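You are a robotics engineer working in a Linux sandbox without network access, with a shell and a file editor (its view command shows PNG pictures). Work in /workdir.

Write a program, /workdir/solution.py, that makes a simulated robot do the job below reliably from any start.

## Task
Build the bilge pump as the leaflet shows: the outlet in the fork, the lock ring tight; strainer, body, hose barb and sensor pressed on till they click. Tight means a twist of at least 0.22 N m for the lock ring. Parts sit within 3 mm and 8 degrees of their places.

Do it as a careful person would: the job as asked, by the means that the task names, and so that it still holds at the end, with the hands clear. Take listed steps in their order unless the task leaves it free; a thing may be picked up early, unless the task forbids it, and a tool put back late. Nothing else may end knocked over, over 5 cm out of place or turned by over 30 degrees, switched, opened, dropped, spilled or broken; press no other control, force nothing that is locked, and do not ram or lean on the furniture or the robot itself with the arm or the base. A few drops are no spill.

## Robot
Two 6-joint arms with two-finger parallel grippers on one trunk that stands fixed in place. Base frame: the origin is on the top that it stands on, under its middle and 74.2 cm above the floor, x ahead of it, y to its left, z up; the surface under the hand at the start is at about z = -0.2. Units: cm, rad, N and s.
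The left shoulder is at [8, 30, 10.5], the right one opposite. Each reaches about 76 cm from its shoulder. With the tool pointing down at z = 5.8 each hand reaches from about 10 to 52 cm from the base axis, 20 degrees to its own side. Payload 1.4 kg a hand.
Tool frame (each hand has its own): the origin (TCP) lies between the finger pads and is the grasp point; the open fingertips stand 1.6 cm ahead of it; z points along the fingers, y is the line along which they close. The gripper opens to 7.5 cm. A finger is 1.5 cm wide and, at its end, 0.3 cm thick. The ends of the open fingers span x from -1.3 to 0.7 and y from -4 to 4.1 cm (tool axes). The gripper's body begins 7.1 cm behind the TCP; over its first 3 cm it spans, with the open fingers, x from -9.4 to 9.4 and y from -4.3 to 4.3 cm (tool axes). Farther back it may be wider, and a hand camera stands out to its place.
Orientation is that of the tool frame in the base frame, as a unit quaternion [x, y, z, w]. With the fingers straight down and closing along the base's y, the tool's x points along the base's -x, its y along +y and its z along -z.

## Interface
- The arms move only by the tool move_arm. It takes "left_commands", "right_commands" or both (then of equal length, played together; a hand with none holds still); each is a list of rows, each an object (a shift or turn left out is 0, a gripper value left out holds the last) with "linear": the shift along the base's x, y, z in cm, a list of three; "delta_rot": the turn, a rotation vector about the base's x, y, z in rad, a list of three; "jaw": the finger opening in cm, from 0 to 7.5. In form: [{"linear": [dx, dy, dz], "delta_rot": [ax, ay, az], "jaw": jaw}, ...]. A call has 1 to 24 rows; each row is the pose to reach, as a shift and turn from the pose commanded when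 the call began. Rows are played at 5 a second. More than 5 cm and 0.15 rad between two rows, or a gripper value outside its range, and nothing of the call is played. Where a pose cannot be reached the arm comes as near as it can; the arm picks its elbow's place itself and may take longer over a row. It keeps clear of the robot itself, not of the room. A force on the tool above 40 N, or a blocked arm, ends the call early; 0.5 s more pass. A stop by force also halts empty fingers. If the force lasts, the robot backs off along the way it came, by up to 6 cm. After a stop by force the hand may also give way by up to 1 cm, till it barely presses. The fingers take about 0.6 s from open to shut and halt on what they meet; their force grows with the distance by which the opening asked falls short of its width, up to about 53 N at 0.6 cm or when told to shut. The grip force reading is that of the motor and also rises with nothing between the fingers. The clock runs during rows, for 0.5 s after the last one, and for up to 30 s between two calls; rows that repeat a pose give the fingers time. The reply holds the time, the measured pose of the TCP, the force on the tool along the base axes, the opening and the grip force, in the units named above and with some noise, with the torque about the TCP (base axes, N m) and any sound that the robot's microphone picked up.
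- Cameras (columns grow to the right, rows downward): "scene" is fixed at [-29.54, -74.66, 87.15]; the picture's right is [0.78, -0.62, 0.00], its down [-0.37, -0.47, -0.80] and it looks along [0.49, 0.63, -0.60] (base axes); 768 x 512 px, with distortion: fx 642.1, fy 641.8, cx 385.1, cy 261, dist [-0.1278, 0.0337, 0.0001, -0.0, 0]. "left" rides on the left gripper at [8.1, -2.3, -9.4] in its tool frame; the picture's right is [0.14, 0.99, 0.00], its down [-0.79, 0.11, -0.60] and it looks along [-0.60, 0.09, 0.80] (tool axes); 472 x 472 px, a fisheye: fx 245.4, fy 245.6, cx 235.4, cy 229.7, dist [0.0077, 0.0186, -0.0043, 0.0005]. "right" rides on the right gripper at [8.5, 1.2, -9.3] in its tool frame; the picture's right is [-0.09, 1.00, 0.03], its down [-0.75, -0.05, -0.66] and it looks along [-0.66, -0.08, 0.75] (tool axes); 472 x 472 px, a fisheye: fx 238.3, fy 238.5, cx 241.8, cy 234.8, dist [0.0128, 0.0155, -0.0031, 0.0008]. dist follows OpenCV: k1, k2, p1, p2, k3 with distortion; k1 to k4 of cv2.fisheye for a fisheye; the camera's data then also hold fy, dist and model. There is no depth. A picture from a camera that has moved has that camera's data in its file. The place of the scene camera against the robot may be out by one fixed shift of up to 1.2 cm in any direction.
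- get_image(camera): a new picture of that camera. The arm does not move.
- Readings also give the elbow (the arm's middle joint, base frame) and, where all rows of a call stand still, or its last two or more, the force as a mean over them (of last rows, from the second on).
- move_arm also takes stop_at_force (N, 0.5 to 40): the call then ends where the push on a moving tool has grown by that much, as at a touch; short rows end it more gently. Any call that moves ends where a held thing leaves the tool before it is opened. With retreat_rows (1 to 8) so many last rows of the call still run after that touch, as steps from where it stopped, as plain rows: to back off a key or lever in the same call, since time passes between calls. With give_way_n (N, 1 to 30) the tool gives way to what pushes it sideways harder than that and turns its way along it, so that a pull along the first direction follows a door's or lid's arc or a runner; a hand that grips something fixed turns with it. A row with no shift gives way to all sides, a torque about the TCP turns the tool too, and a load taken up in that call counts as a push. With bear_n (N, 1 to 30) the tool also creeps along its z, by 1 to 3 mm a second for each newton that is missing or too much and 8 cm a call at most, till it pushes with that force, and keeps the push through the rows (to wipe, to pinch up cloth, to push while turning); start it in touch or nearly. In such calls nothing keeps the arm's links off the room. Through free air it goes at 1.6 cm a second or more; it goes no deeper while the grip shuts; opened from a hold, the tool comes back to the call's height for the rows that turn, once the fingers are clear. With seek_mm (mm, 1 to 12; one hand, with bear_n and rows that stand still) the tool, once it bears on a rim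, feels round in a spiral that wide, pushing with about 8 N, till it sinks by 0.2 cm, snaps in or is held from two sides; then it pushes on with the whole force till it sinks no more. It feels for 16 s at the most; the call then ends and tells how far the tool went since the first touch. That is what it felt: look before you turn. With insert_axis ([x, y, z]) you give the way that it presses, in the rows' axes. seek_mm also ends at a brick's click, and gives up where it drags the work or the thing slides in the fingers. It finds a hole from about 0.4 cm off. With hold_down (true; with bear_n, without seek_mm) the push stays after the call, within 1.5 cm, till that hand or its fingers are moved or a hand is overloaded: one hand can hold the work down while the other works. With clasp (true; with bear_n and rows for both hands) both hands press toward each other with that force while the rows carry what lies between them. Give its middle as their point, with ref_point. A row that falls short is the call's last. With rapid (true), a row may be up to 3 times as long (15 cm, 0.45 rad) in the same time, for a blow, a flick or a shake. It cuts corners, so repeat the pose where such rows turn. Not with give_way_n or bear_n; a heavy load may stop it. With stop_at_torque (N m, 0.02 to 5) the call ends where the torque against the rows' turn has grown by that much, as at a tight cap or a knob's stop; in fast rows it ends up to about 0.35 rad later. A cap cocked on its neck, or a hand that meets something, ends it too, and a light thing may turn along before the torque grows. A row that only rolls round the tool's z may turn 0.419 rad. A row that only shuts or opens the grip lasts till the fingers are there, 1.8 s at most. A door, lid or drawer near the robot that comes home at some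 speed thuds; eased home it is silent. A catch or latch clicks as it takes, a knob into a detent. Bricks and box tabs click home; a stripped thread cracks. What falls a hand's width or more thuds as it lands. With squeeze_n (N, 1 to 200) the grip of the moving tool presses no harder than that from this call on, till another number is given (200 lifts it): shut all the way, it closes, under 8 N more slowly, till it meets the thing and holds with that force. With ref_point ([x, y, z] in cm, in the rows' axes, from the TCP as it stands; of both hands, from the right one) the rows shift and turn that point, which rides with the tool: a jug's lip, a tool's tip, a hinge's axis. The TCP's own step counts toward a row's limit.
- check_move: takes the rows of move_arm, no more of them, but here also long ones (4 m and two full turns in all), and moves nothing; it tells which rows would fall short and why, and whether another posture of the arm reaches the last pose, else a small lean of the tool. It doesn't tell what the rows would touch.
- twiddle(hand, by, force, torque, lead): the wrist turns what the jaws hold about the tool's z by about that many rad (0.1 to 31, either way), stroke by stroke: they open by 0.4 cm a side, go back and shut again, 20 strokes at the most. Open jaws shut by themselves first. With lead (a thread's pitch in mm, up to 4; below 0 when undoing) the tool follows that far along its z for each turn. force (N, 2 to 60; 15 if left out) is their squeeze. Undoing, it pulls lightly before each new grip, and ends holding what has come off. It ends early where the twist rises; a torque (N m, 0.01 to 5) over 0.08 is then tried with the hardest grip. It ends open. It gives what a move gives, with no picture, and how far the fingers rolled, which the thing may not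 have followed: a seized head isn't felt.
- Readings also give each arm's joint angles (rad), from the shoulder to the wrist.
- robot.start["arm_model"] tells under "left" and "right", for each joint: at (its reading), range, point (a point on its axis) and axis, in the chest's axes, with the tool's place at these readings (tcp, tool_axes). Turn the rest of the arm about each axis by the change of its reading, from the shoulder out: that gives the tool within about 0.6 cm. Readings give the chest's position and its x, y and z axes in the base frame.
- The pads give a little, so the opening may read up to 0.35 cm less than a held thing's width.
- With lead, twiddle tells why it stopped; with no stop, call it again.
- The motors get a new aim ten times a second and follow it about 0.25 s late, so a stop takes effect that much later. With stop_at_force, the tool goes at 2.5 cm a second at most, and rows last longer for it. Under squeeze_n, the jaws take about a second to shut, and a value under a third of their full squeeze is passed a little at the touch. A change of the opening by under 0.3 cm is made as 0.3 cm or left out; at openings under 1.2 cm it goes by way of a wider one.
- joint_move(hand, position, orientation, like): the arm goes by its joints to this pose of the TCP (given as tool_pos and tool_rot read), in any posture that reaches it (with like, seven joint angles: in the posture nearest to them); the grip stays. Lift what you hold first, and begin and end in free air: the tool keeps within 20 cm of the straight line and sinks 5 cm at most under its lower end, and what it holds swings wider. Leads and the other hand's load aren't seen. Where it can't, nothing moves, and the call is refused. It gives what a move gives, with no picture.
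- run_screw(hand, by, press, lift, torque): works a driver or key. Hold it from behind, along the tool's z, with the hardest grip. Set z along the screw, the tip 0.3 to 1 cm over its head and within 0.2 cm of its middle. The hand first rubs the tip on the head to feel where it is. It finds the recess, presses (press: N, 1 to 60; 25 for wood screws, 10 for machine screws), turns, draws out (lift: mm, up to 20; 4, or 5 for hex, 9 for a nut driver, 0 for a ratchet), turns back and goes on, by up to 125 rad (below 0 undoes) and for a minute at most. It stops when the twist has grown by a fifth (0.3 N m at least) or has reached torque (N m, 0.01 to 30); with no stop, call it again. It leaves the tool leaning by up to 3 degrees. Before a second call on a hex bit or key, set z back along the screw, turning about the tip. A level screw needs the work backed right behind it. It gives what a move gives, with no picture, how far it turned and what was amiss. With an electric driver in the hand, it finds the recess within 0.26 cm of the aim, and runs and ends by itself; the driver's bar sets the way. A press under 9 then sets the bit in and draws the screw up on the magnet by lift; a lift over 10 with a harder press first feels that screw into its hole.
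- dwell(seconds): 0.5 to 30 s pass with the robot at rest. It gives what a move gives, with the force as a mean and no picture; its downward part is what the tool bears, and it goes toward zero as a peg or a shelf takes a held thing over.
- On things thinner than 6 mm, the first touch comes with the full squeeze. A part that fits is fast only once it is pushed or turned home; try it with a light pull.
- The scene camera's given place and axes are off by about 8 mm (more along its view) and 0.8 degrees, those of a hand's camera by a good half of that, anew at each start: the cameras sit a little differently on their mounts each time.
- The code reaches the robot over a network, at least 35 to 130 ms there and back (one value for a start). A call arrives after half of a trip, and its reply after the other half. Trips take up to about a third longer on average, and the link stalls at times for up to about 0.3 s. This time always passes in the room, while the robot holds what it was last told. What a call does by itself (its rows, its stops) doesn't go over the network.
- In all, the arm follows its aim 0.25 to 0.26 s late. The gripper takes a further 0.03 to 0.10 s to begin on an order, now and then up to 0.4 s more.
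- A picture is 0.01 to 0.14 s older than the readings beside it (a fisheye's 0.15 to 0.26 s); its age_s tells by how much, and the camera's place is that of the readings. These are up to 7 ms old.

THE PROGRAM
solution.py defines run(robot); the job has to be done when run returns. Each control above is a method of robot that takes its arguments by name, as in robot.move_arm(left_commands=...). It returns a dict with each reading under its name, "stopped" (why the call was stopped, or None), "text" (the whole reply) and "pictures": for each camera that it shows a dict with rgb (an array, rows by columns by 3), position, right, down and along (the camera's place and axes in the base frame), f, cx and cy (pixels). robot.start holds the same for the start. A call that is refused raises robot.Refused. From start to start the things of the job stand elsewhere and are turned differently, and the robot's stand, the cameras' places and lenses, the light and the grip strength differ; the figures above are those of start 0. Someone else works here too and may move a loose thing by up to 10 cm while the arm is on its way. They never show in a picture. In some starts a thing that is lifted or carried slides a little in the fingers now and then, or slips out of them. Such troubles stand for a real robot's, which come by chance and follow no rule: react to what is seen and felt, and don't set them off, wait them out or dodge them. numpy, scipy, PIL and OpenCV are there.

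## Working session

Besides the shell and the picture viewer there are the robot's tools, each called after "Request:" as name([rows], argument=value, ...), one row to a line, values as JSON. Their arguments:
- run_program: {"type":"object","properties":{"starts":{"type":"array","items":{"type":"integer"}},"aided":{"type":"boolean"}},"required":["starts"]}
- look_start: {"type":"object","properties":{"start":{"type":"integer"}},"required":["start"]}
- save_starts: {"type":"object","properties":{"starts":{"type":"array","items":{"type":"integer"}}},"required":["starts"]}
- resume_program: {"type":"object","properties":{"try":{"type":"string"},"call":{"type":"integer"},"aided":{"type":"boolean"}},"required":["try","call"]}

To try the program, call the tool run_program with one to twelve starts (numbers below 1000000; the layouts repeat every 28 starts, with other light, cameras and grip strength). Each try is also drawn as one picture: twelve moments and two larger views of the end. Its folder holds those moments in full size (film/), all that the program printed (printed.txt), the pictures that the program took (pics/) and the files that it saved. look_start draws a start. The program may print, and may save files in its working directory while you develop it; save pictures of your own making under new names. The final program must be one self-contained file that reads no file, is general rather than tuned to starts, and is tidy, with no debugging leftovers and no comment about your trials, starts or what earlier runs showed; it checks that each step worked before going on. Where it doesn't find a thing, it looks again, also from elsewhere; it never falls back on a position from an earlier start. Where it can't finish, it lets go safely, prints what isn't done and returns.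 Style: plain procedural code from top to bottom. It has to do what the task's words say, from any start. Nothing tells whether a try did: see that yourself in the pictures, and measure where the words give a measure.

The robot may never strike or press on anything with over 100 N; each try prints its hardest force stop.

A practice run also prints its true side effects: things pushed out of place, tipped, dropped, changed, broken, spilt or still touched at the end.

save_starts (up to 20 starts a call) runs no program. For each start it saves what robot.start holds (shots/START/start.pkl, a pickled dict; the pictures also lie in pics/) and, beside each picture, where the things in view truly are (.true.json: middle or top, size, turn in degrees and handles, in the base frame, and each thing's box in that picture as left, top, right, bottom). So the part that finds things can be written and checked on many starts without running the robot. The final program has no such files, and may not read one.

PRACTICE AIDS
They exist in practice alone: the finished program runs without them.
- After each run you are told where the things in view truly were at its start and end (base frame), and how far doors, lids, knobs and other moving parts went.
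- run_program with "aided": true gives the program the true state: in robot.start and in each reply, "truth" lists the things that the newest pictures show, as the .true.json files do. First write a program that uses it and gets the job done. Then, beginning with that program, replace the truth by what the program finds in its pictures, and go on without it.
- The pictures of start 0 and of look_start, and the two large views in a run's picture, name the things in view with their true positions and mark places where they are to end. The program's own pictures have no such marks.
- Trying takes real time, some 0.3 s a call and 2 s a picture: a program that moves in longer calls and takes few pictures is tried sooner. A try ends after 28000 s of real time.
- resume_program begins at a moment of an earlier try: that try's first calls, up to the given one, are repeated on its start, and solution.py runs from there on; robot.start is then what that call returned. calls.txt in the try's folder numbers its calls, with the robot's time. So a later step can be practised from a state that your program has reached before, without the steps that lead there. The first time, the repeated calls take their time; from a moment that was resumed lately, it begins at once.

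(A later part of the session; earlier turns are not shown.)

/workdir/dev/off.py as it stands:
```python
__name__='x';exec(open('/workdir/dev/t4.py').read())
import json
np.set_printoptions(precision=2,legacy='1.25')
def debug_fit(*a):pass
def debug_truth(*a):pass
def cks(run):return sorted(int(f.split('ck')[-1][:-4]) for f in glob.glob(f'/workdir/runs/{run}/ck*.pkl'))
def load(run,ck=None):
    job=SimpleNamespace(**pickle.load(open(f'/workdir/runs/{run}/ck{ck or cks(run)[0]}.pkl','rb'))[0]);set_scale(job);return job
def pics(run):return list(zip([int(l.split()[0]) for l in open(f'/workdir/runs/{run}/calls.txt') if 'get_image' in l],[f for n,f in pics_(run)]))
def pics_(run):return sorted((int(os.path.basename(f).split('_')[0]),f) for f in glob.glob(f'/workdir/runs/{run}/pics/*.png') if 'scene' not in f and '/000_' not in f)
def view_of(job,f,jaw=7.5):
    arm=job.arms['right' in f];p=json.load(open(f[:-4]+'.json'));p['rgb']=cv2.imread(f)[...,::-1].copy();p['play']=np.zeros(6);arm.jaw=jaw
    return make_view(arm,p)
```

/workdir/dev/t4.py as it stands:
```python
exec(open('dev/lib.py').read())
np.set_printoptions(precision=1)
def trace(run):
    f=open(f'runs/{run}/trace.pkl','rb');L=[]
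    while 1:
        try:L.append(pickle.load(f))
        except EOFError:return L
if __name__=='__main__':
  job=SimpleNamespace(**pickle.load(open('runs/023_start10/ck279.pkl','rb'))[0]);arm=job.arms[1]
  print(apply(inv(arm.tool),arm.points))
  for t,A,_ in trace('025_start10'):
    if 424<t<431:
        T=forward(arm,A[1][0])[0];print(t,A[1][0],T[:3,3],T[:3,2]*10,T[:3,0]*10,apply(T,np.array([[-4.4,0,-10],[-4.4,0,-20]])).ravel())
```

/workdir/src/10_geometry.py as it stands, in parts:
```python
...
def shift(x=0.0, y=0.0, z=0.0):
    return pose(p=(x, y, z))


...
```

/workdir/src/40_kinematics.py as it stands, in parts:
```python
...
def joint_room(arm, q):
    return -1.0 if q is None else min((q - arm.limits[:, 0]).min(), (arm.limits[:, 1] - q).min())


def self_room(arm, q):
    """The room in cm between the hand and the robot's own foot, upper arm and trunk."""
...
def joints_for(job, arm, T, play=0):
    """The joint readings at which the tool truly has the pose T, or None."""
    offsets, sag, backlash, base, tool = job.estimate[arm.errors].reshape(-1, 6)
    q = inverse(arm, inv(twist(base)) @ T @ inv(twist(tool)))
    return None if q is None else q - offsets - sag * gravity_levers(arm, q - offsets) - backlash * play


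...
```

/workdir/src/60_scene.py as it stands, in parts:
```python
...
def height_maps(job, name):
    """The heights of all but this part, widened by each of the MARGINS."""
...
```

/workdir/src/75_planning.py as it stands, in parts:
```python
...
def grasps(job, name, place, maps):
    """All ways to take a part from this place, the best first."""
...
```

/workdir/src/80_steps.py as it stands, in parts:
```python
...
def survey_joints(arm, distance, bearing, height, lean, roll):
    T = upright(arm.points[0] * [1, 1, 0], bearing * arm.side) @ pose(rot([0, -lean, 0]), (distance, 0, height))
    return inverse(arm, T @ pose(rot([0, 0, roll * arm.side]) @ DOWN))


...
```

```bash
cd /workdir && cat > tmp/a.py <<'E'
exec(open('dev/off.py').read())
job=load('030_start12',149);name='seal ring';P=job.places[name];G=grasps(job,name,P,height_maps(job,name))
for g in G[:12]+[g for g in G if g.arm.name=='right'][:4]:
    T=P@g.hold;q=joints_for(job,g.arm,T);print(g.arm.name,round(g.cost,1),T[:3,3],q,round(self_room(g.arm,q),1),round(self_room(g.arm,joints_for(job,g.arm,shift(z=4.5)@T)),1))
arm=job.arms[1]
for lean in (.36,.54,.7,.85):
  print(lean,max(r for r in np.arange(30,80,.5) if joint_room(arm,survey_joints(arm,r,-1.4,5.7,lean,0))>.04 and survey_joints(arm,r,-1.4,5.7,lean,0)[2]>.35))
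E
OMP_NUM_THREADS=1 python3 tmp/a.py
```

```text
left 5.9 [16.32 30.15  1.24] [ 0.42 -0.3   2.6   0.97  1.65 -0.58] 1.4 -0.1
left 8.3 [15.39 27.37  1.2 ] [ 0.03 -0.48  2.66  0.95  1.54  0.6 ] 1.1 -0.4
left 10.6 [16.32 28.43  1.24] [-0.32 -0.33  2.62  0.97  1.43  0.76] 1.0 -0.7
left 12.6 [15.85 30.85  1.2 ] [ 0.18 -0.48  2.66  0.95  1.54 -0.56] 0.6 -0.1
left 13.7 [16.2  30.37  1.2 ] [ 0.27 -0.5   2.67  0.96  1.54 -0.73] 0.7 -1.0
left 13.7 [16.47 29.58  1.24] [ 0.54 -0.35  2.63  0.97  1.66 -0.71] 0.8 -1.0
left 13.9 [15.85 27.74  1.2 ] [-0.06 -0.49  2.66  0.96  1.54  0.77] 0.7 -1.0
left 14.7 [16.47 29.09  1.25] [-0.04 -0.65  2.7   1.06  1.72  1.57] 0.5 -1.0
left 15.2 [16.47 29.01  1.24] [-0.45 -0.38  2.65  0.98  1.41  0.9 ] 0.6 -1.1
left 16.6 [16.47 29.34  1.2 ] [-0.34 -0.6   2.71  1.02  1.54  1.28] 0.4 -1.2
left 17.3 [16.38 29.92  1.2 ] [-0.42 -0.66  2.73  1.05  1.55  1.46] 0.3 -1.1
left 17.6 [16.47 29.6   1.24] [-0.58 -0.46  2.69  0.99  1.4   1.03] 0.3 -1.2
0.36 54.0
0.54 58.5
0.7 62.5
0.85 66.5
```

```bash
cd /workdir && wc -l src/*.py && cat dev/build.sh
```

```text
   11 src/00_head.py
   56 src/10_geometry.py
  112 src/20_solids.py
   66 src/30_shapes.py
  142 src/40_kinematics.py
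  195 src/50_vision.py
  234 src/60_scene.py
  240 src/70_motion.py
  162 src/75_planning.py
  553 src/80_steps.py
 1771 total
#!/bin/bash
# dev build: with debug hooks (+ optional experiment file). final: ./dev/build.sh final
cd /workdir
if [ "$1" = final ]; then cat src/*.py | grep -v '^ *debug' > solution.py; else (echo "import os;os.environ['OMP_NUM_THREADS']=os.environ['OPENBLAS_NUM_THREADS']='1'"; cat src/*.py dev/debug.py $1) > solution.py; fi
python3 -m py_compile solution.py
```

```bash
cd /workdir && cat src/70_motion.py src/75_planning.py
```

```text
# ---------------------------------------------------------------- moving the arms
# A joint follows its aim only once the aim leads by its friction, and pushes back like a spring.

FRICTION = np.array([0.0042, 0.012, 0.0085, 0.0095, 0.0095, 0.0075])
DROOP = np.array([0, -0.0025, -0.001, 0, 0, 0])
STIFFNESS = np.array([80, 80, 80, 10, 10, 10]) * 100.0  # N cm / rad
ROOM = 0.04  # rad kept from the joints' limits


class Setback(Exception):
    """A step went wrong and may be tried again."""


def note(job, reply):
    """Takes over the readings of a reply."""
    job.reply = reply
    heard = str(reply.get("heard"))
    job.clicks += heard.count("snap") + heard.count("click") - heard.count("pop")
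    for arm in job.arms:
        q = np.array(reply[arm.name + "_joint angles"])[JOINTS]
        T, J = forward(arm, q)
        q += np.linalg.pinv(J[:3]) @ (reply[arm.name + "_tool_pos"] - T[:3, 3])
        arm.play, arm.q = np.clip(arm.play + (q - arm.q) / 0.003, -1, 1), q
        arm.jaw = reply[arm.name + "_gripper_width"]
    debug_reply(job, reply)


def rows_for(arm, aims, jaw=None):
    origin, rows = forward(arm, arm.aim)[0], []
    for aim in aims:
        T = forward(arm, aim)[0]
        rows.append({"linear": (T - origin)[:3, 3].tolist(), "delta_rot": untwist(T @ inv(origin))[3:].tolist()})
        if jaw is not None:
            rows[-1]["jaw"] = float(np.clip(jaw, 0, 7.5))
    return rows


def in_steps(arm, waypoints, pace):
    """The way through these joint angles, in steps of at most pace cm."""
    path = []
    for a, b in zip(waypoints, waypoints[1:]):
        speeds = np.array([forward(arm, q)[1] @ (b - a) for q in (a, (a + b) / 2, b)])
        count = max(np.linalg.norm(speeds[:, :3], axis=1).max() / pace, np.linalg.norm(speeds[:, 3:], axis=1).max() / 0.135)
        path += list(np.linspace(a, b, int(count) + 2)[1:])
    return path


def last_short_row(reply):
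    """The number of the last row that a reply names as falling short, or 0."""
    text = "".join(str(reply[key]) for key in reply if "fall short" in key or "out of reach" in key)
    return max(map(int, re.findall(r"\d+", text.split("(")[0])), default=0)


def play(job, arm, aims, jaw=None, **options):
    """Plays joint aims as rows."""
    aims = in_steps(arm, [arm.aim] + [np.clip(aim, arm.limits[:, 0] + 0.005, arm.limits[:, 1] - 0.005) for aim in aims], 4.5)
    for first in range(0, len(aims), 24):
        chunk = aims[first:first + 24]
        reply = job.robot.move_arm(**{arm.name + "_commands": rows_for(arm, chunk, jaw)}, **options)
        arm.aim = chunk[-1]
        note(job, reply)
        if reply["stopped"] or last_short_row(reply) == len(chunk):
            if "left the tool" not in str(reply["stopped"]):
                job.mishaps.append(true_tool(arm, job.estimate, aims[-1], 0))
            arm.aim, arm.adrift = arm.q.copy(), True
            raise Setback(reply["stopped"] or "the arm fell short")


def blocked(job, arm, q):
    """Stops pushing against what keeps the arm from these joint angles, and gives up the step."""
    job.mishaps.append(true_tool(arm, job.estimate, q, 0))
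    relax(job, arm)
    raise Setback("the arm is blocked")


def find_aim(job, arm):
    """Finds where the joints are aimed after a stop, as the middle of a small move to and fro."""
    aim, lags = arm.aim, []
    for way in (1, -1):
        play(job, arm, [aim + way * np.array([1, -1, 1, -1, 1, 1]) * (2 * FRICTION + 0.005)] * 2)
        lags.append(arm.aim - arm.q - DROOP)
    debug("find_aim", np.mean(lags, 0))
    arm.aim, arm.adrift = arm.aim - np.mean(lags, 0), False


def follow(job, arm, waypoints, pace=4.0, jaw=None):
    """Moves through these joint angles, leading each joint by its friction."""
    aims, lead, last = [], np.zeros(6), arm.q
    for goal in waypoints:
        lead = np.clip((goal - last) / 0.002, -1, 1)
        aims += [q + DROOP + lead * FRICTION for q in in_steps(arm, [last, goal], pace)]
        last = goal
    play(job, arm, aims, jaw)
    short = np.linalg.norm((forward(arm, last)[0] - forward(arm, arm.q)[0])[:3, 3])
    if short > 1.3 or any("leant on" in key for key in job.reply):
        blocked(job, arm, last)


def posture(job, arm, T):
    q = joints_for(job, arm, T, arm.play)
    if joint_room(arm, q) < 0:
        raise Setback("a pose is out of reach")
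    return q


def reach(job, arm, T, pace=1.6, jaw=None):
    """Moves the tool in a straight line."""
    here = tool_pose(job, arm)
    way = untwist(inv(here) @ T)
    poses = [here @ twist(way * k) for k in np.linspace(0, 1, int(np.linalg.norm(way * [1, 1, 1, 11.3, 11.3, 11.3]) / 1.5) + 2)[1:]]
    follow(job, arm, [posture(job, arm, U) for U in poses], pace, jaw)


def line_up(job, arm, point, target, height, tolerance):
    """Brings a point of the tool to where the shoulder alone will lower it by height onto the target.
    Only the three big joints move, each only while it is off, so that the wrist stays exactly as it is."""
    ways, wrist = np.zeros(3), arm.q[3:]
    for _ in range(7):
        if np.abs(arm.q[3:] - wrist).max() > 0.025:
            blocked(job, arm, arm.q)
        T, J = tool_pose(job, arm), forward(arm, arm.q)[1][:, :3]
        levers = J[:3] + np.cross(J[3:].T, T[:3, :3] @ point).T
        turns = np.linalg.solve(levers, target - apply(T, point)) + [0, height / levers[2, 1], 0]
        last, ways = ways, np.sign(turns) * (np.linalg.norm(levers * turns, axis=0) > [tolerance, 0.12, 1.3 * tolerance])
        debug("   settle", np.linalg.norm(levers, axis=0) * turns)
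        if not ways.any():
            return
        leads = np.where(ways == last, (arm.aim - arm.q - DROOP)[:3], ways * FRICTION[:3])
        play(job, arm, [arm.q + DROOP + np.r_[np.abs(ways) * (turns + np.clip(leads, -0.02, 0.02)), 0, 0, 0]])


def dip(job, arm, depth):
    """Lowers the tool by the shoulder alone."""
    turn = -depth / forward(arm, arm.q)[1][2, 1]
    play(job, arm, [arm.q + DROOP + np.eye(6)[1] * (k * turn + np.sign(turn) * FRICTION[1]) for k in (0.5, 1)])


def pushing(arm, q, point, force):
    """The aim at which this point of the tool, held at the joint angles q, pushes with this force."""
    T, J = forward(arm, q)
    return q + DROOP + J.T @ np.r_[force, np.cross(T[:3, :3] @ point, force)] / STIFFNESS


def relax(job, arm):
    play(job, arm, [arm.q + DROOP])


def grip(job, arm, jaw, squeeze=200):
    play(job, arm, [arm.aim] * 2, jaw, squeeze_n=squeeze)


def take_picture(job, arm):
    time.sleep(0.25)  # a picture is that much older than its readings
    return dict(job.robot.get_image(camera=arm.name)["pictures"][arm.name], play=arm.play)


def look(job, arm):
    return make_view(arm, take_picture(job, arm))


def hand_points(arm, jaw):
    """Points on the outside of the fingers, the gripper's body and the camera, in the tool frame."""
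    points = [(x, side * (jaw / 2 + y * (0.3 + 0.7 * (x - far) / (0.65 - far))), z) for side in (-1, 1)
              for z, far, y in ((1.5, -0.55, 0.3), (0.3, -1.7, 0.5), (-1, -2.9, 0.75), (-2.8, -4.7, 1.6), (-4.6, -6.5, 2.5))
              for x in np.linspace(far, 0.65, 4)]
    points += list(itertools.product((-9.6, -6, -3, 0.4), (-5, -1.7, 1.7, 5), (-5.1, -7.5, -10)))
    points += list(itertools.product((-8.5, -0.5), (-3.5, 0, 3.5), (-13, -17, -21)))
    return np.vstack([points, arm.mount[:3, 3] + list(itertools.product((-1.5, 2.5), (-2, 2), (-2.5, 1.5)))])


def wrist_points(job, arm, q):
    """Points on the motor that stands out behind the wrist, in the base frame."""
    points = list(itertools.product((-14.5, -11.5, -8.5), (-3.3, 0, 3.3), (-13, -16.5, -20)))
    return apply(true_tool(arm, job.estimate, np.r_[q[:4], np.pi / 2, 0], 0), np.array(points))


def crowding(maps, points):
    """For each of the MARGINS, how deep the points would dip into things."""
    return np.maximum(maps[(slice(None),) + cells(points)] - points[:, 2], 0).max(1)


def raised(arm, q, height):
    """A posture like q with the tool at this height, leaning forward and nearer to mid reach as far as that takes."""
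    T = forward(arm, q)[0]
    if T[2, 3] >= height:
        return q
    outward = (T[:3, 3] - arm.points[0]) * [1, 1, 0]
    step = unit(outward) * (1 if np.linalg.norm(outward) < 18 else -0.5)
    for k in range(12):
        R = rot(np.cross(unit(outward), [0, 0, 0.04 * k])) @ T[:3, :3]
        high = inverse(arm, pose(R, np.r_[T[:2, 3], height] + k * step))
        if joint_room(arm, high) > ROOM and self_room(arm, high) > 2:
            return high
    return raised(arm, q, height - 2)


def reachable(job, arm, T):
    """Asks the robot whether the tool can come down to this pose, and notes the pose as a mishap if not."""
    park(job, but=arm)
    descent = [joints_for(job, arm, shift(z=height) @ T) for height in (4.5, 2.2, 0, -0.3)]
    descent = [q for q in descent if joint_room(arm, q) > ROOM] + [posture(job, arm, T)]
    aims = np.r_[np.linspace(arm.aim, raised(arm, descent[0], 14), 13)[1:], descent]
    reply = job.robot.check_move(**{arm.name + "_commands": rows_for(arm, aims, None if arm.held else 7.5)})
    if last_short_row(reply) > 12:
        debug("unreachable", T[:3, 3], descent[-1], reply["text"])
        job.mishaps.append(T)
    return last_short_row(reply) <= 12


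def park(job, but=None):
    """Draws the hands back from the work, once the table is mapped."""
    for arm in job.arms:
        if arm is not but and job.clutter is not None and (arm.adrift or np.abs(arm.q - arm.rest).max() > 0.15):
            travel_joints(job, arm, arm.rest)


def travel(job, arm, T, jaw=None):
    """Moves the tool to a pose, over everything that stands in the way."""
    park(job, but=arm)
    travel_joints(job, arm, posture(job, arm, T), jaw)


def travel_joints(job, arm, goal, jaw=None):
    if arm.adrift:
        play(job, arm, [raised(arm, arm.q, 16)])
        find_aim(job, arm)
    points, maps = hand_points(arm, max(arm.jaw, jaw or 0)), height_maps(job, None)
    if arm.held:
        points = np.vstack([points, corners(job, arm.held.name, arm.held.pose)])
    far = np.linalg.norm((forward(arm, goal)[0] - forward(arm, arm.q)[0])[:2, 3]) > 4
    routes = []
    for height in points[:, 2].max() + np.array([8, 11, 14.5] if far else [0, 8, 11, 14.5]):
        waypoints = [raised(arm, arm.q, height), raised(arm, goal, height), goal]
        swept = [np.vstack([apply(true_tool(arm, job.estimate, q, 0), points), wrist_points(job, arm, q)])
                 for q in in_steps(arm, [arm.q] + waypoints, 2)]
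        routes.append((crowding(maps, np.vstack(swept) - [0, 0, 1.5]).sum() + 0.02 * height, waypoints))
    follow(job, arm, min(routes, key=lambda route: route[0])[1], jaw=jaw)
    arm.adrift = (np.abs(arm.aim - arm.q - DROOP) > FRICTION + 0.015).any()


# ---------------------------------------------------------------- choosing grasps and ways

def part(seat, entry, catch, grips, turns=24, push=None, lean=0.55, wall=0, soft=False):
    return SimpleNamespace(seat=seat, entry=entry, catch=catch, grips=grips, turns=turns, push=push, lean=lean,
                           wall=wall, soft=soft)


# The parts in the leaflet's order. seat: x and z of its place on the plate; entry: how far above
# that it meets what it goes on; catch: how far above that it stops without a push or a turn;
# grips: height on the part, how far the fingertips reach past that, width there, and the headings
# of the line between the fingers; turns: the number of headings in which it fits; lean: the most
# that the hand may lean; wall: the radius of a ring that is taken by its wall; soft: it squashes.
ROUND = np.arange(24) * np.pi / 12
PARTS = {
    "strainer": part((0, 0.6), 0.33, 0.08, [(1.15, 0.7, 6.0, ROUND)], push="click"),
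    "impeller": part((0, 1.4), 1.8, 1.35, [(1.95, 0.65, 1.34, ROUND)], push="tight"),
    "body": part((0, 1.4), 1.0, 0.12, [(4.5, 1.0, 5.2, ROUND[abs(np.sin(ROUND)) > 0.45]), (5.0, 0.7, 5.2, ROUND)],
                 turns=1, push="click"),
    "seal ring": part((0, 7.0), 0.62, 0.5, [(0.33, 0.15, 0.45, ROUND)], wall=2.42),
    "cartridge": part((0, 5.6), 1.8, 0.05, [(4.2, 1.0, 3.93, ROUND)]),
    "lock ring": part((0, 6.42), 5.6, 0.68, [(1.15, 0.7, 5.95, ROUND)]),
    "insert": part((OUTLET_X, 5.45), 0.8, 0.05, [(1.85, 0.3, 1.17, ROUND), (0.93, 0.4, 2.3, ROUND)], lean=0.4, soft=True),
    "hose barb": part((OUTLET_X, 5.2), 2.6, 0.15, [(3.1, 0.6, 1.9, ROUND), (0.9, 0.6, 3.19, ROUND)], push="click"),
    "sensor": part((CRADLE_X, 0.6), 0.8, 0.12, [(2.6, 1.0, 3.18, ROUND[::12]), (2.6, 1.0, 5.18, ROUND[6::12])],
                   turns=2, push="click")}
SLACK = 1.6  # cm by which the fingers open wider than a part
NO_WAY = SimpleNamespace(cost=np.inf, grasp=None, goal=None, rest=None)


def seat_pose(job, name):
    x, z = PARTS[name].seat
    return shift(x * job.scale, 0, z * job.scale)


def off_seat(job, name, place):
    """The shift from the middle of a part in its seat to its middle at this place."""
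    return middle(job, name, place - plate_pose(job.estimate) @ seat_pose(job, name))


def pose_cost(job, arm, T, jaw, maps, rise):
    """How awkward a tool pose is that must be reached from rise cm above; infinite if it can't be."""
    if np.linalg.norm((T[:3, 3] - arm.points[0])[:2]) > 62:
        return np.inf
    lean, line_of_sight = np.pi - tilt_of(T), np.linspace([0, 0, 2], arm.mount[:3, 3], 9)[4:8]
    cost = crowding(maps, apply(T, hand_points(arm, jaw))) @ [20, 4, 1, 0.15] + 1.5 * lean ** 2 + 0.3 * lean
    cost += crowding(maps, apply(T, line_of_sight) - [0, 0, 1]) @ [2, 0, 1, 0]
    cost += sum(4 * np.exp(-np.square((T - U)[:2] * [3, 3, 3, 0.3]).sum()) for U in job.mishaps)
    if cost > 12:
        return np.inf
    for U in (shift(z=rise) @ T, T):
        q = joints_for(job, arm, U)
        if joint_room(arm, q) < ROOM or q[2] < 0.35:
            return np.inf
        cost += 0.03 / joint_room(arm, q) + 0.08 * q[5] ** 2 + 2 * max(0.8 - q[2], 0)
        if U[0, 3] < 25:
            cost += 1.5 * max(1.8 - self_room(arm, q), 0) ** 2
    cost += crowding(maps, wrist_points(job, arm, q)) @ [20, 4, 1, 0.5]
    return cost if cost < 25 else np.inf


def fingers_fit(job, name, hold, width, jaw):
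    """Whether the fingers can close on a part without meeting another piece of it first."""
    x, y, z = corners(job, name, inv(hold)).T
    swept = (np.abs(y) > width / 2 + 0.3) & (np.abs(y) < jaw / 2 + 0.75 - 0.3 * z)
    return not (swept & (z < 1.55) & (x < 0.75) & (x > 0.87 * z - 1.95)).any()


def grasps(job, name, place, maps):
    """All ways to take a part from this place, the best first."""
    found, wall = [], PARTS[name].wall * job.scale
    leans = [lean for lean in (0, 0.18, 0.36, 0.54, -0.18, -0.36) if abs(lean) < PARTS[name].lean]
    if tilt_of(place) > 0.7:
        leans = (0, 0.3, -0.3, 0.55, -0.55, 0.66, -0.66, 0.76, -0.76)
    for rank, (height, depth, width, yaws) in enumerate(PARTS[name].grips):
        width, jaw = width * job.scale, min(width * job.scale + SLACK, 7.5)
        for yaw, side in itertools.product(yaws, {-wall, wall}):
            across = np.array([np.cos(yaw), np.sin(yaw), 0])
            pinch, across = side * across + [0, 0, height * job.scale], place[:3, :3] @ across
            for lean in leans if abs(across[2]) < 0.55 else ():
                R = rot([0, 0, heading(across) - np.pi / 2]) @ rot([np.arcsin(across[2]), 0, 0]) @ rot([0, -lean, 0])
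                T = pose(R @ DOWN, apply(place, pinch)) @ shift(-0.05, 0, depth - 1.5 - 0.4 * abs(lean))
                for arm in job.arms if fingers_fit(job, name, inv(place) @ T, width, jaw) else ():
                    cost = pose_cost(job, arm, T, jaw, maps, 4.5) + 3 * across[2] ** 2 + rank
                    if cost < np.inf:
                        found.append(SimpleNamespace(arm=arm, hold=inv(place) @ T, pinch=pinch, width=width, jaw=jaw, cost=cost))
    return sorted(found, key=lambda grasp: grasp.cost)


def best_carry(job, options, goals, maps, rise, limit=np.inf):
    """The cheapest pair of one of the grasps and one of the goals, which are pairs of a pose and its cost."""
    best = NO_WAY
    for grasp in options:
        for goal, extra in goals if grasp.cost < min(best.cost - 0.3, limit) else ():
            if (goal @ grasp.hold)[2, 2] < -0.55:
                cost = grasp.cost + extra + pose_cost(job, grasp.arm, goal @ grasp.hold, grasp.jaw - 0.5, maps, rise)
                if cost < best.cost:
                    best = SimpleNamespace(cost=cost, grasp=grasp, goal=goal, rest=None)
    return best


def carry_to_seat(job, name, place, maps):
    """The best carry from this place to the seat. Where there is none, the cost tells how far off one is."""
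    options, turns = grasps(job, name, place, maps), PARTS[name].turns
    seat = plate_pose(job.estimate) @ seat_pose(job, name)
    goals = [(seat @ upright((0, 0, 0), 2 * np.pi * i / turns), 0) for i in range(turns) if tilt_of(place) < 0.7]
    carry = best_carry(job, options[:60], goals, maps, PARTS[name].entry + 1.2)
    if carry.grasp:
        return carry
    cost = min((grasp.cost + 30 * (4 - tilt_of(grasp.hold)) for grasp in options), default=np.inf)
    return SimpleNamespace(cost=cost, grasp=None, goal=None, rest=None)


def free_spots(job, maps):
    """Roomy spots on the table: in reach of each arm, and of both."""
    room = CELL * cv2.distanceTransform(np.uint8(job.bare & (maps[0] < job.estimate[2] + 0.3)), cv2.DIST_L2, 5)
    reaches = np.array([np.linalg.norm(GRID[..., :2] - arm.points[0, :2], axis=2) for arm in job.arms])
    spots = []
    for reach_ in (reaches[:1], reaches[1:], reaches) * 2:
        merit = (np.minimum(room, 8) - 0.3 * np.maximum(reach_.max(0) - 29, 0) - 0.6 * np.maximum(23 - reach_.min(0), 0)
                 - 0.04 * np.linalg.norm(GRID[..., :2] - job.estimate[:2], axis=2))
        merit[(room < 3.5) | (GRID[..., 0] < 15)] = -99
        for spot in spots:
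            merit[np.linalg.norm(GRID[..., :2] - spot[:2], axis=2) < 7] = -99
        if merit.max() > 0:
            spots.append(GRID.reshape(-1, 3)[merit.argmax()] + [0, 0, job.estimate[2]])
    return spots


def carries_to_table(job, name, options, maps, tilt=0.0, turn=0.0):
    """The best carries that leave a part resting in this way on a free spot. It may be let go a little askew."""
    carries = []
    askew = (0, 0.15, 0.3, 0.42) if not tilt and any(tilt_of(grasp.hold) < 2.5 for grasp in options) else (0,)
    for spot, yaws in itertools.product(free_spots(job, maps), ROUND[::2, None] if tilt else [ROUND[::2]]):
        goals = [resting(job, name, spot, yaw, tilt + extra, turn) for yaw in yaws for extra in askew]
        costs = [crowding(maps, corners(job, name, shift(z=0.2) @ goal)) @ [20, 20, 5, 1] + 6 * (tilt_of(goal) - tilt) ** 2
                 for goal in goals]
        carry = best_carry(job, options[:40], [pair for pair in zip(goals, costs) if pair[1] < 5], maps, 3)
        if carry.grasp:
            carry.rest = carry.goal if tilt else upright(np.r_[carry.goal[:2, 3], spot[2]], heading(carry.goal[:, 0]))
            carries.append(carry)
    return sorted(carries, key=lambda carry: carry.cost)


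def next_carry(job, name):
    """Where to take a part next: to its seat, or to a spot from which that is easier."""
    maps, place = height_maps(job, name), job.places[name]
    best = direct = carry_to_seat(job, name, place, maps)
    if direct.cost < 6:
        return direct
    options, turn = grasps(job, name, place, maps), -heading(-place[2]) if tilt_of(place) > 0.7 else 0
    for rest in [(0, turn)] + [rest for rest in RESTS[name] if rest[0] < tilt_of(place) + 0.3]:
        least = direct.cost - 2
        for carry in carries_to_table(job, name, options, maps, *rest):
            if carry.cost < least - 0.5:
                cost = carry.cost + carry_to_seat(job, name, carry.rest, maps).cost
                if cost < least:
                    least, best = cost, carry
        if best.grasp and best.grasp.cost < 4:
            break
    return best
```

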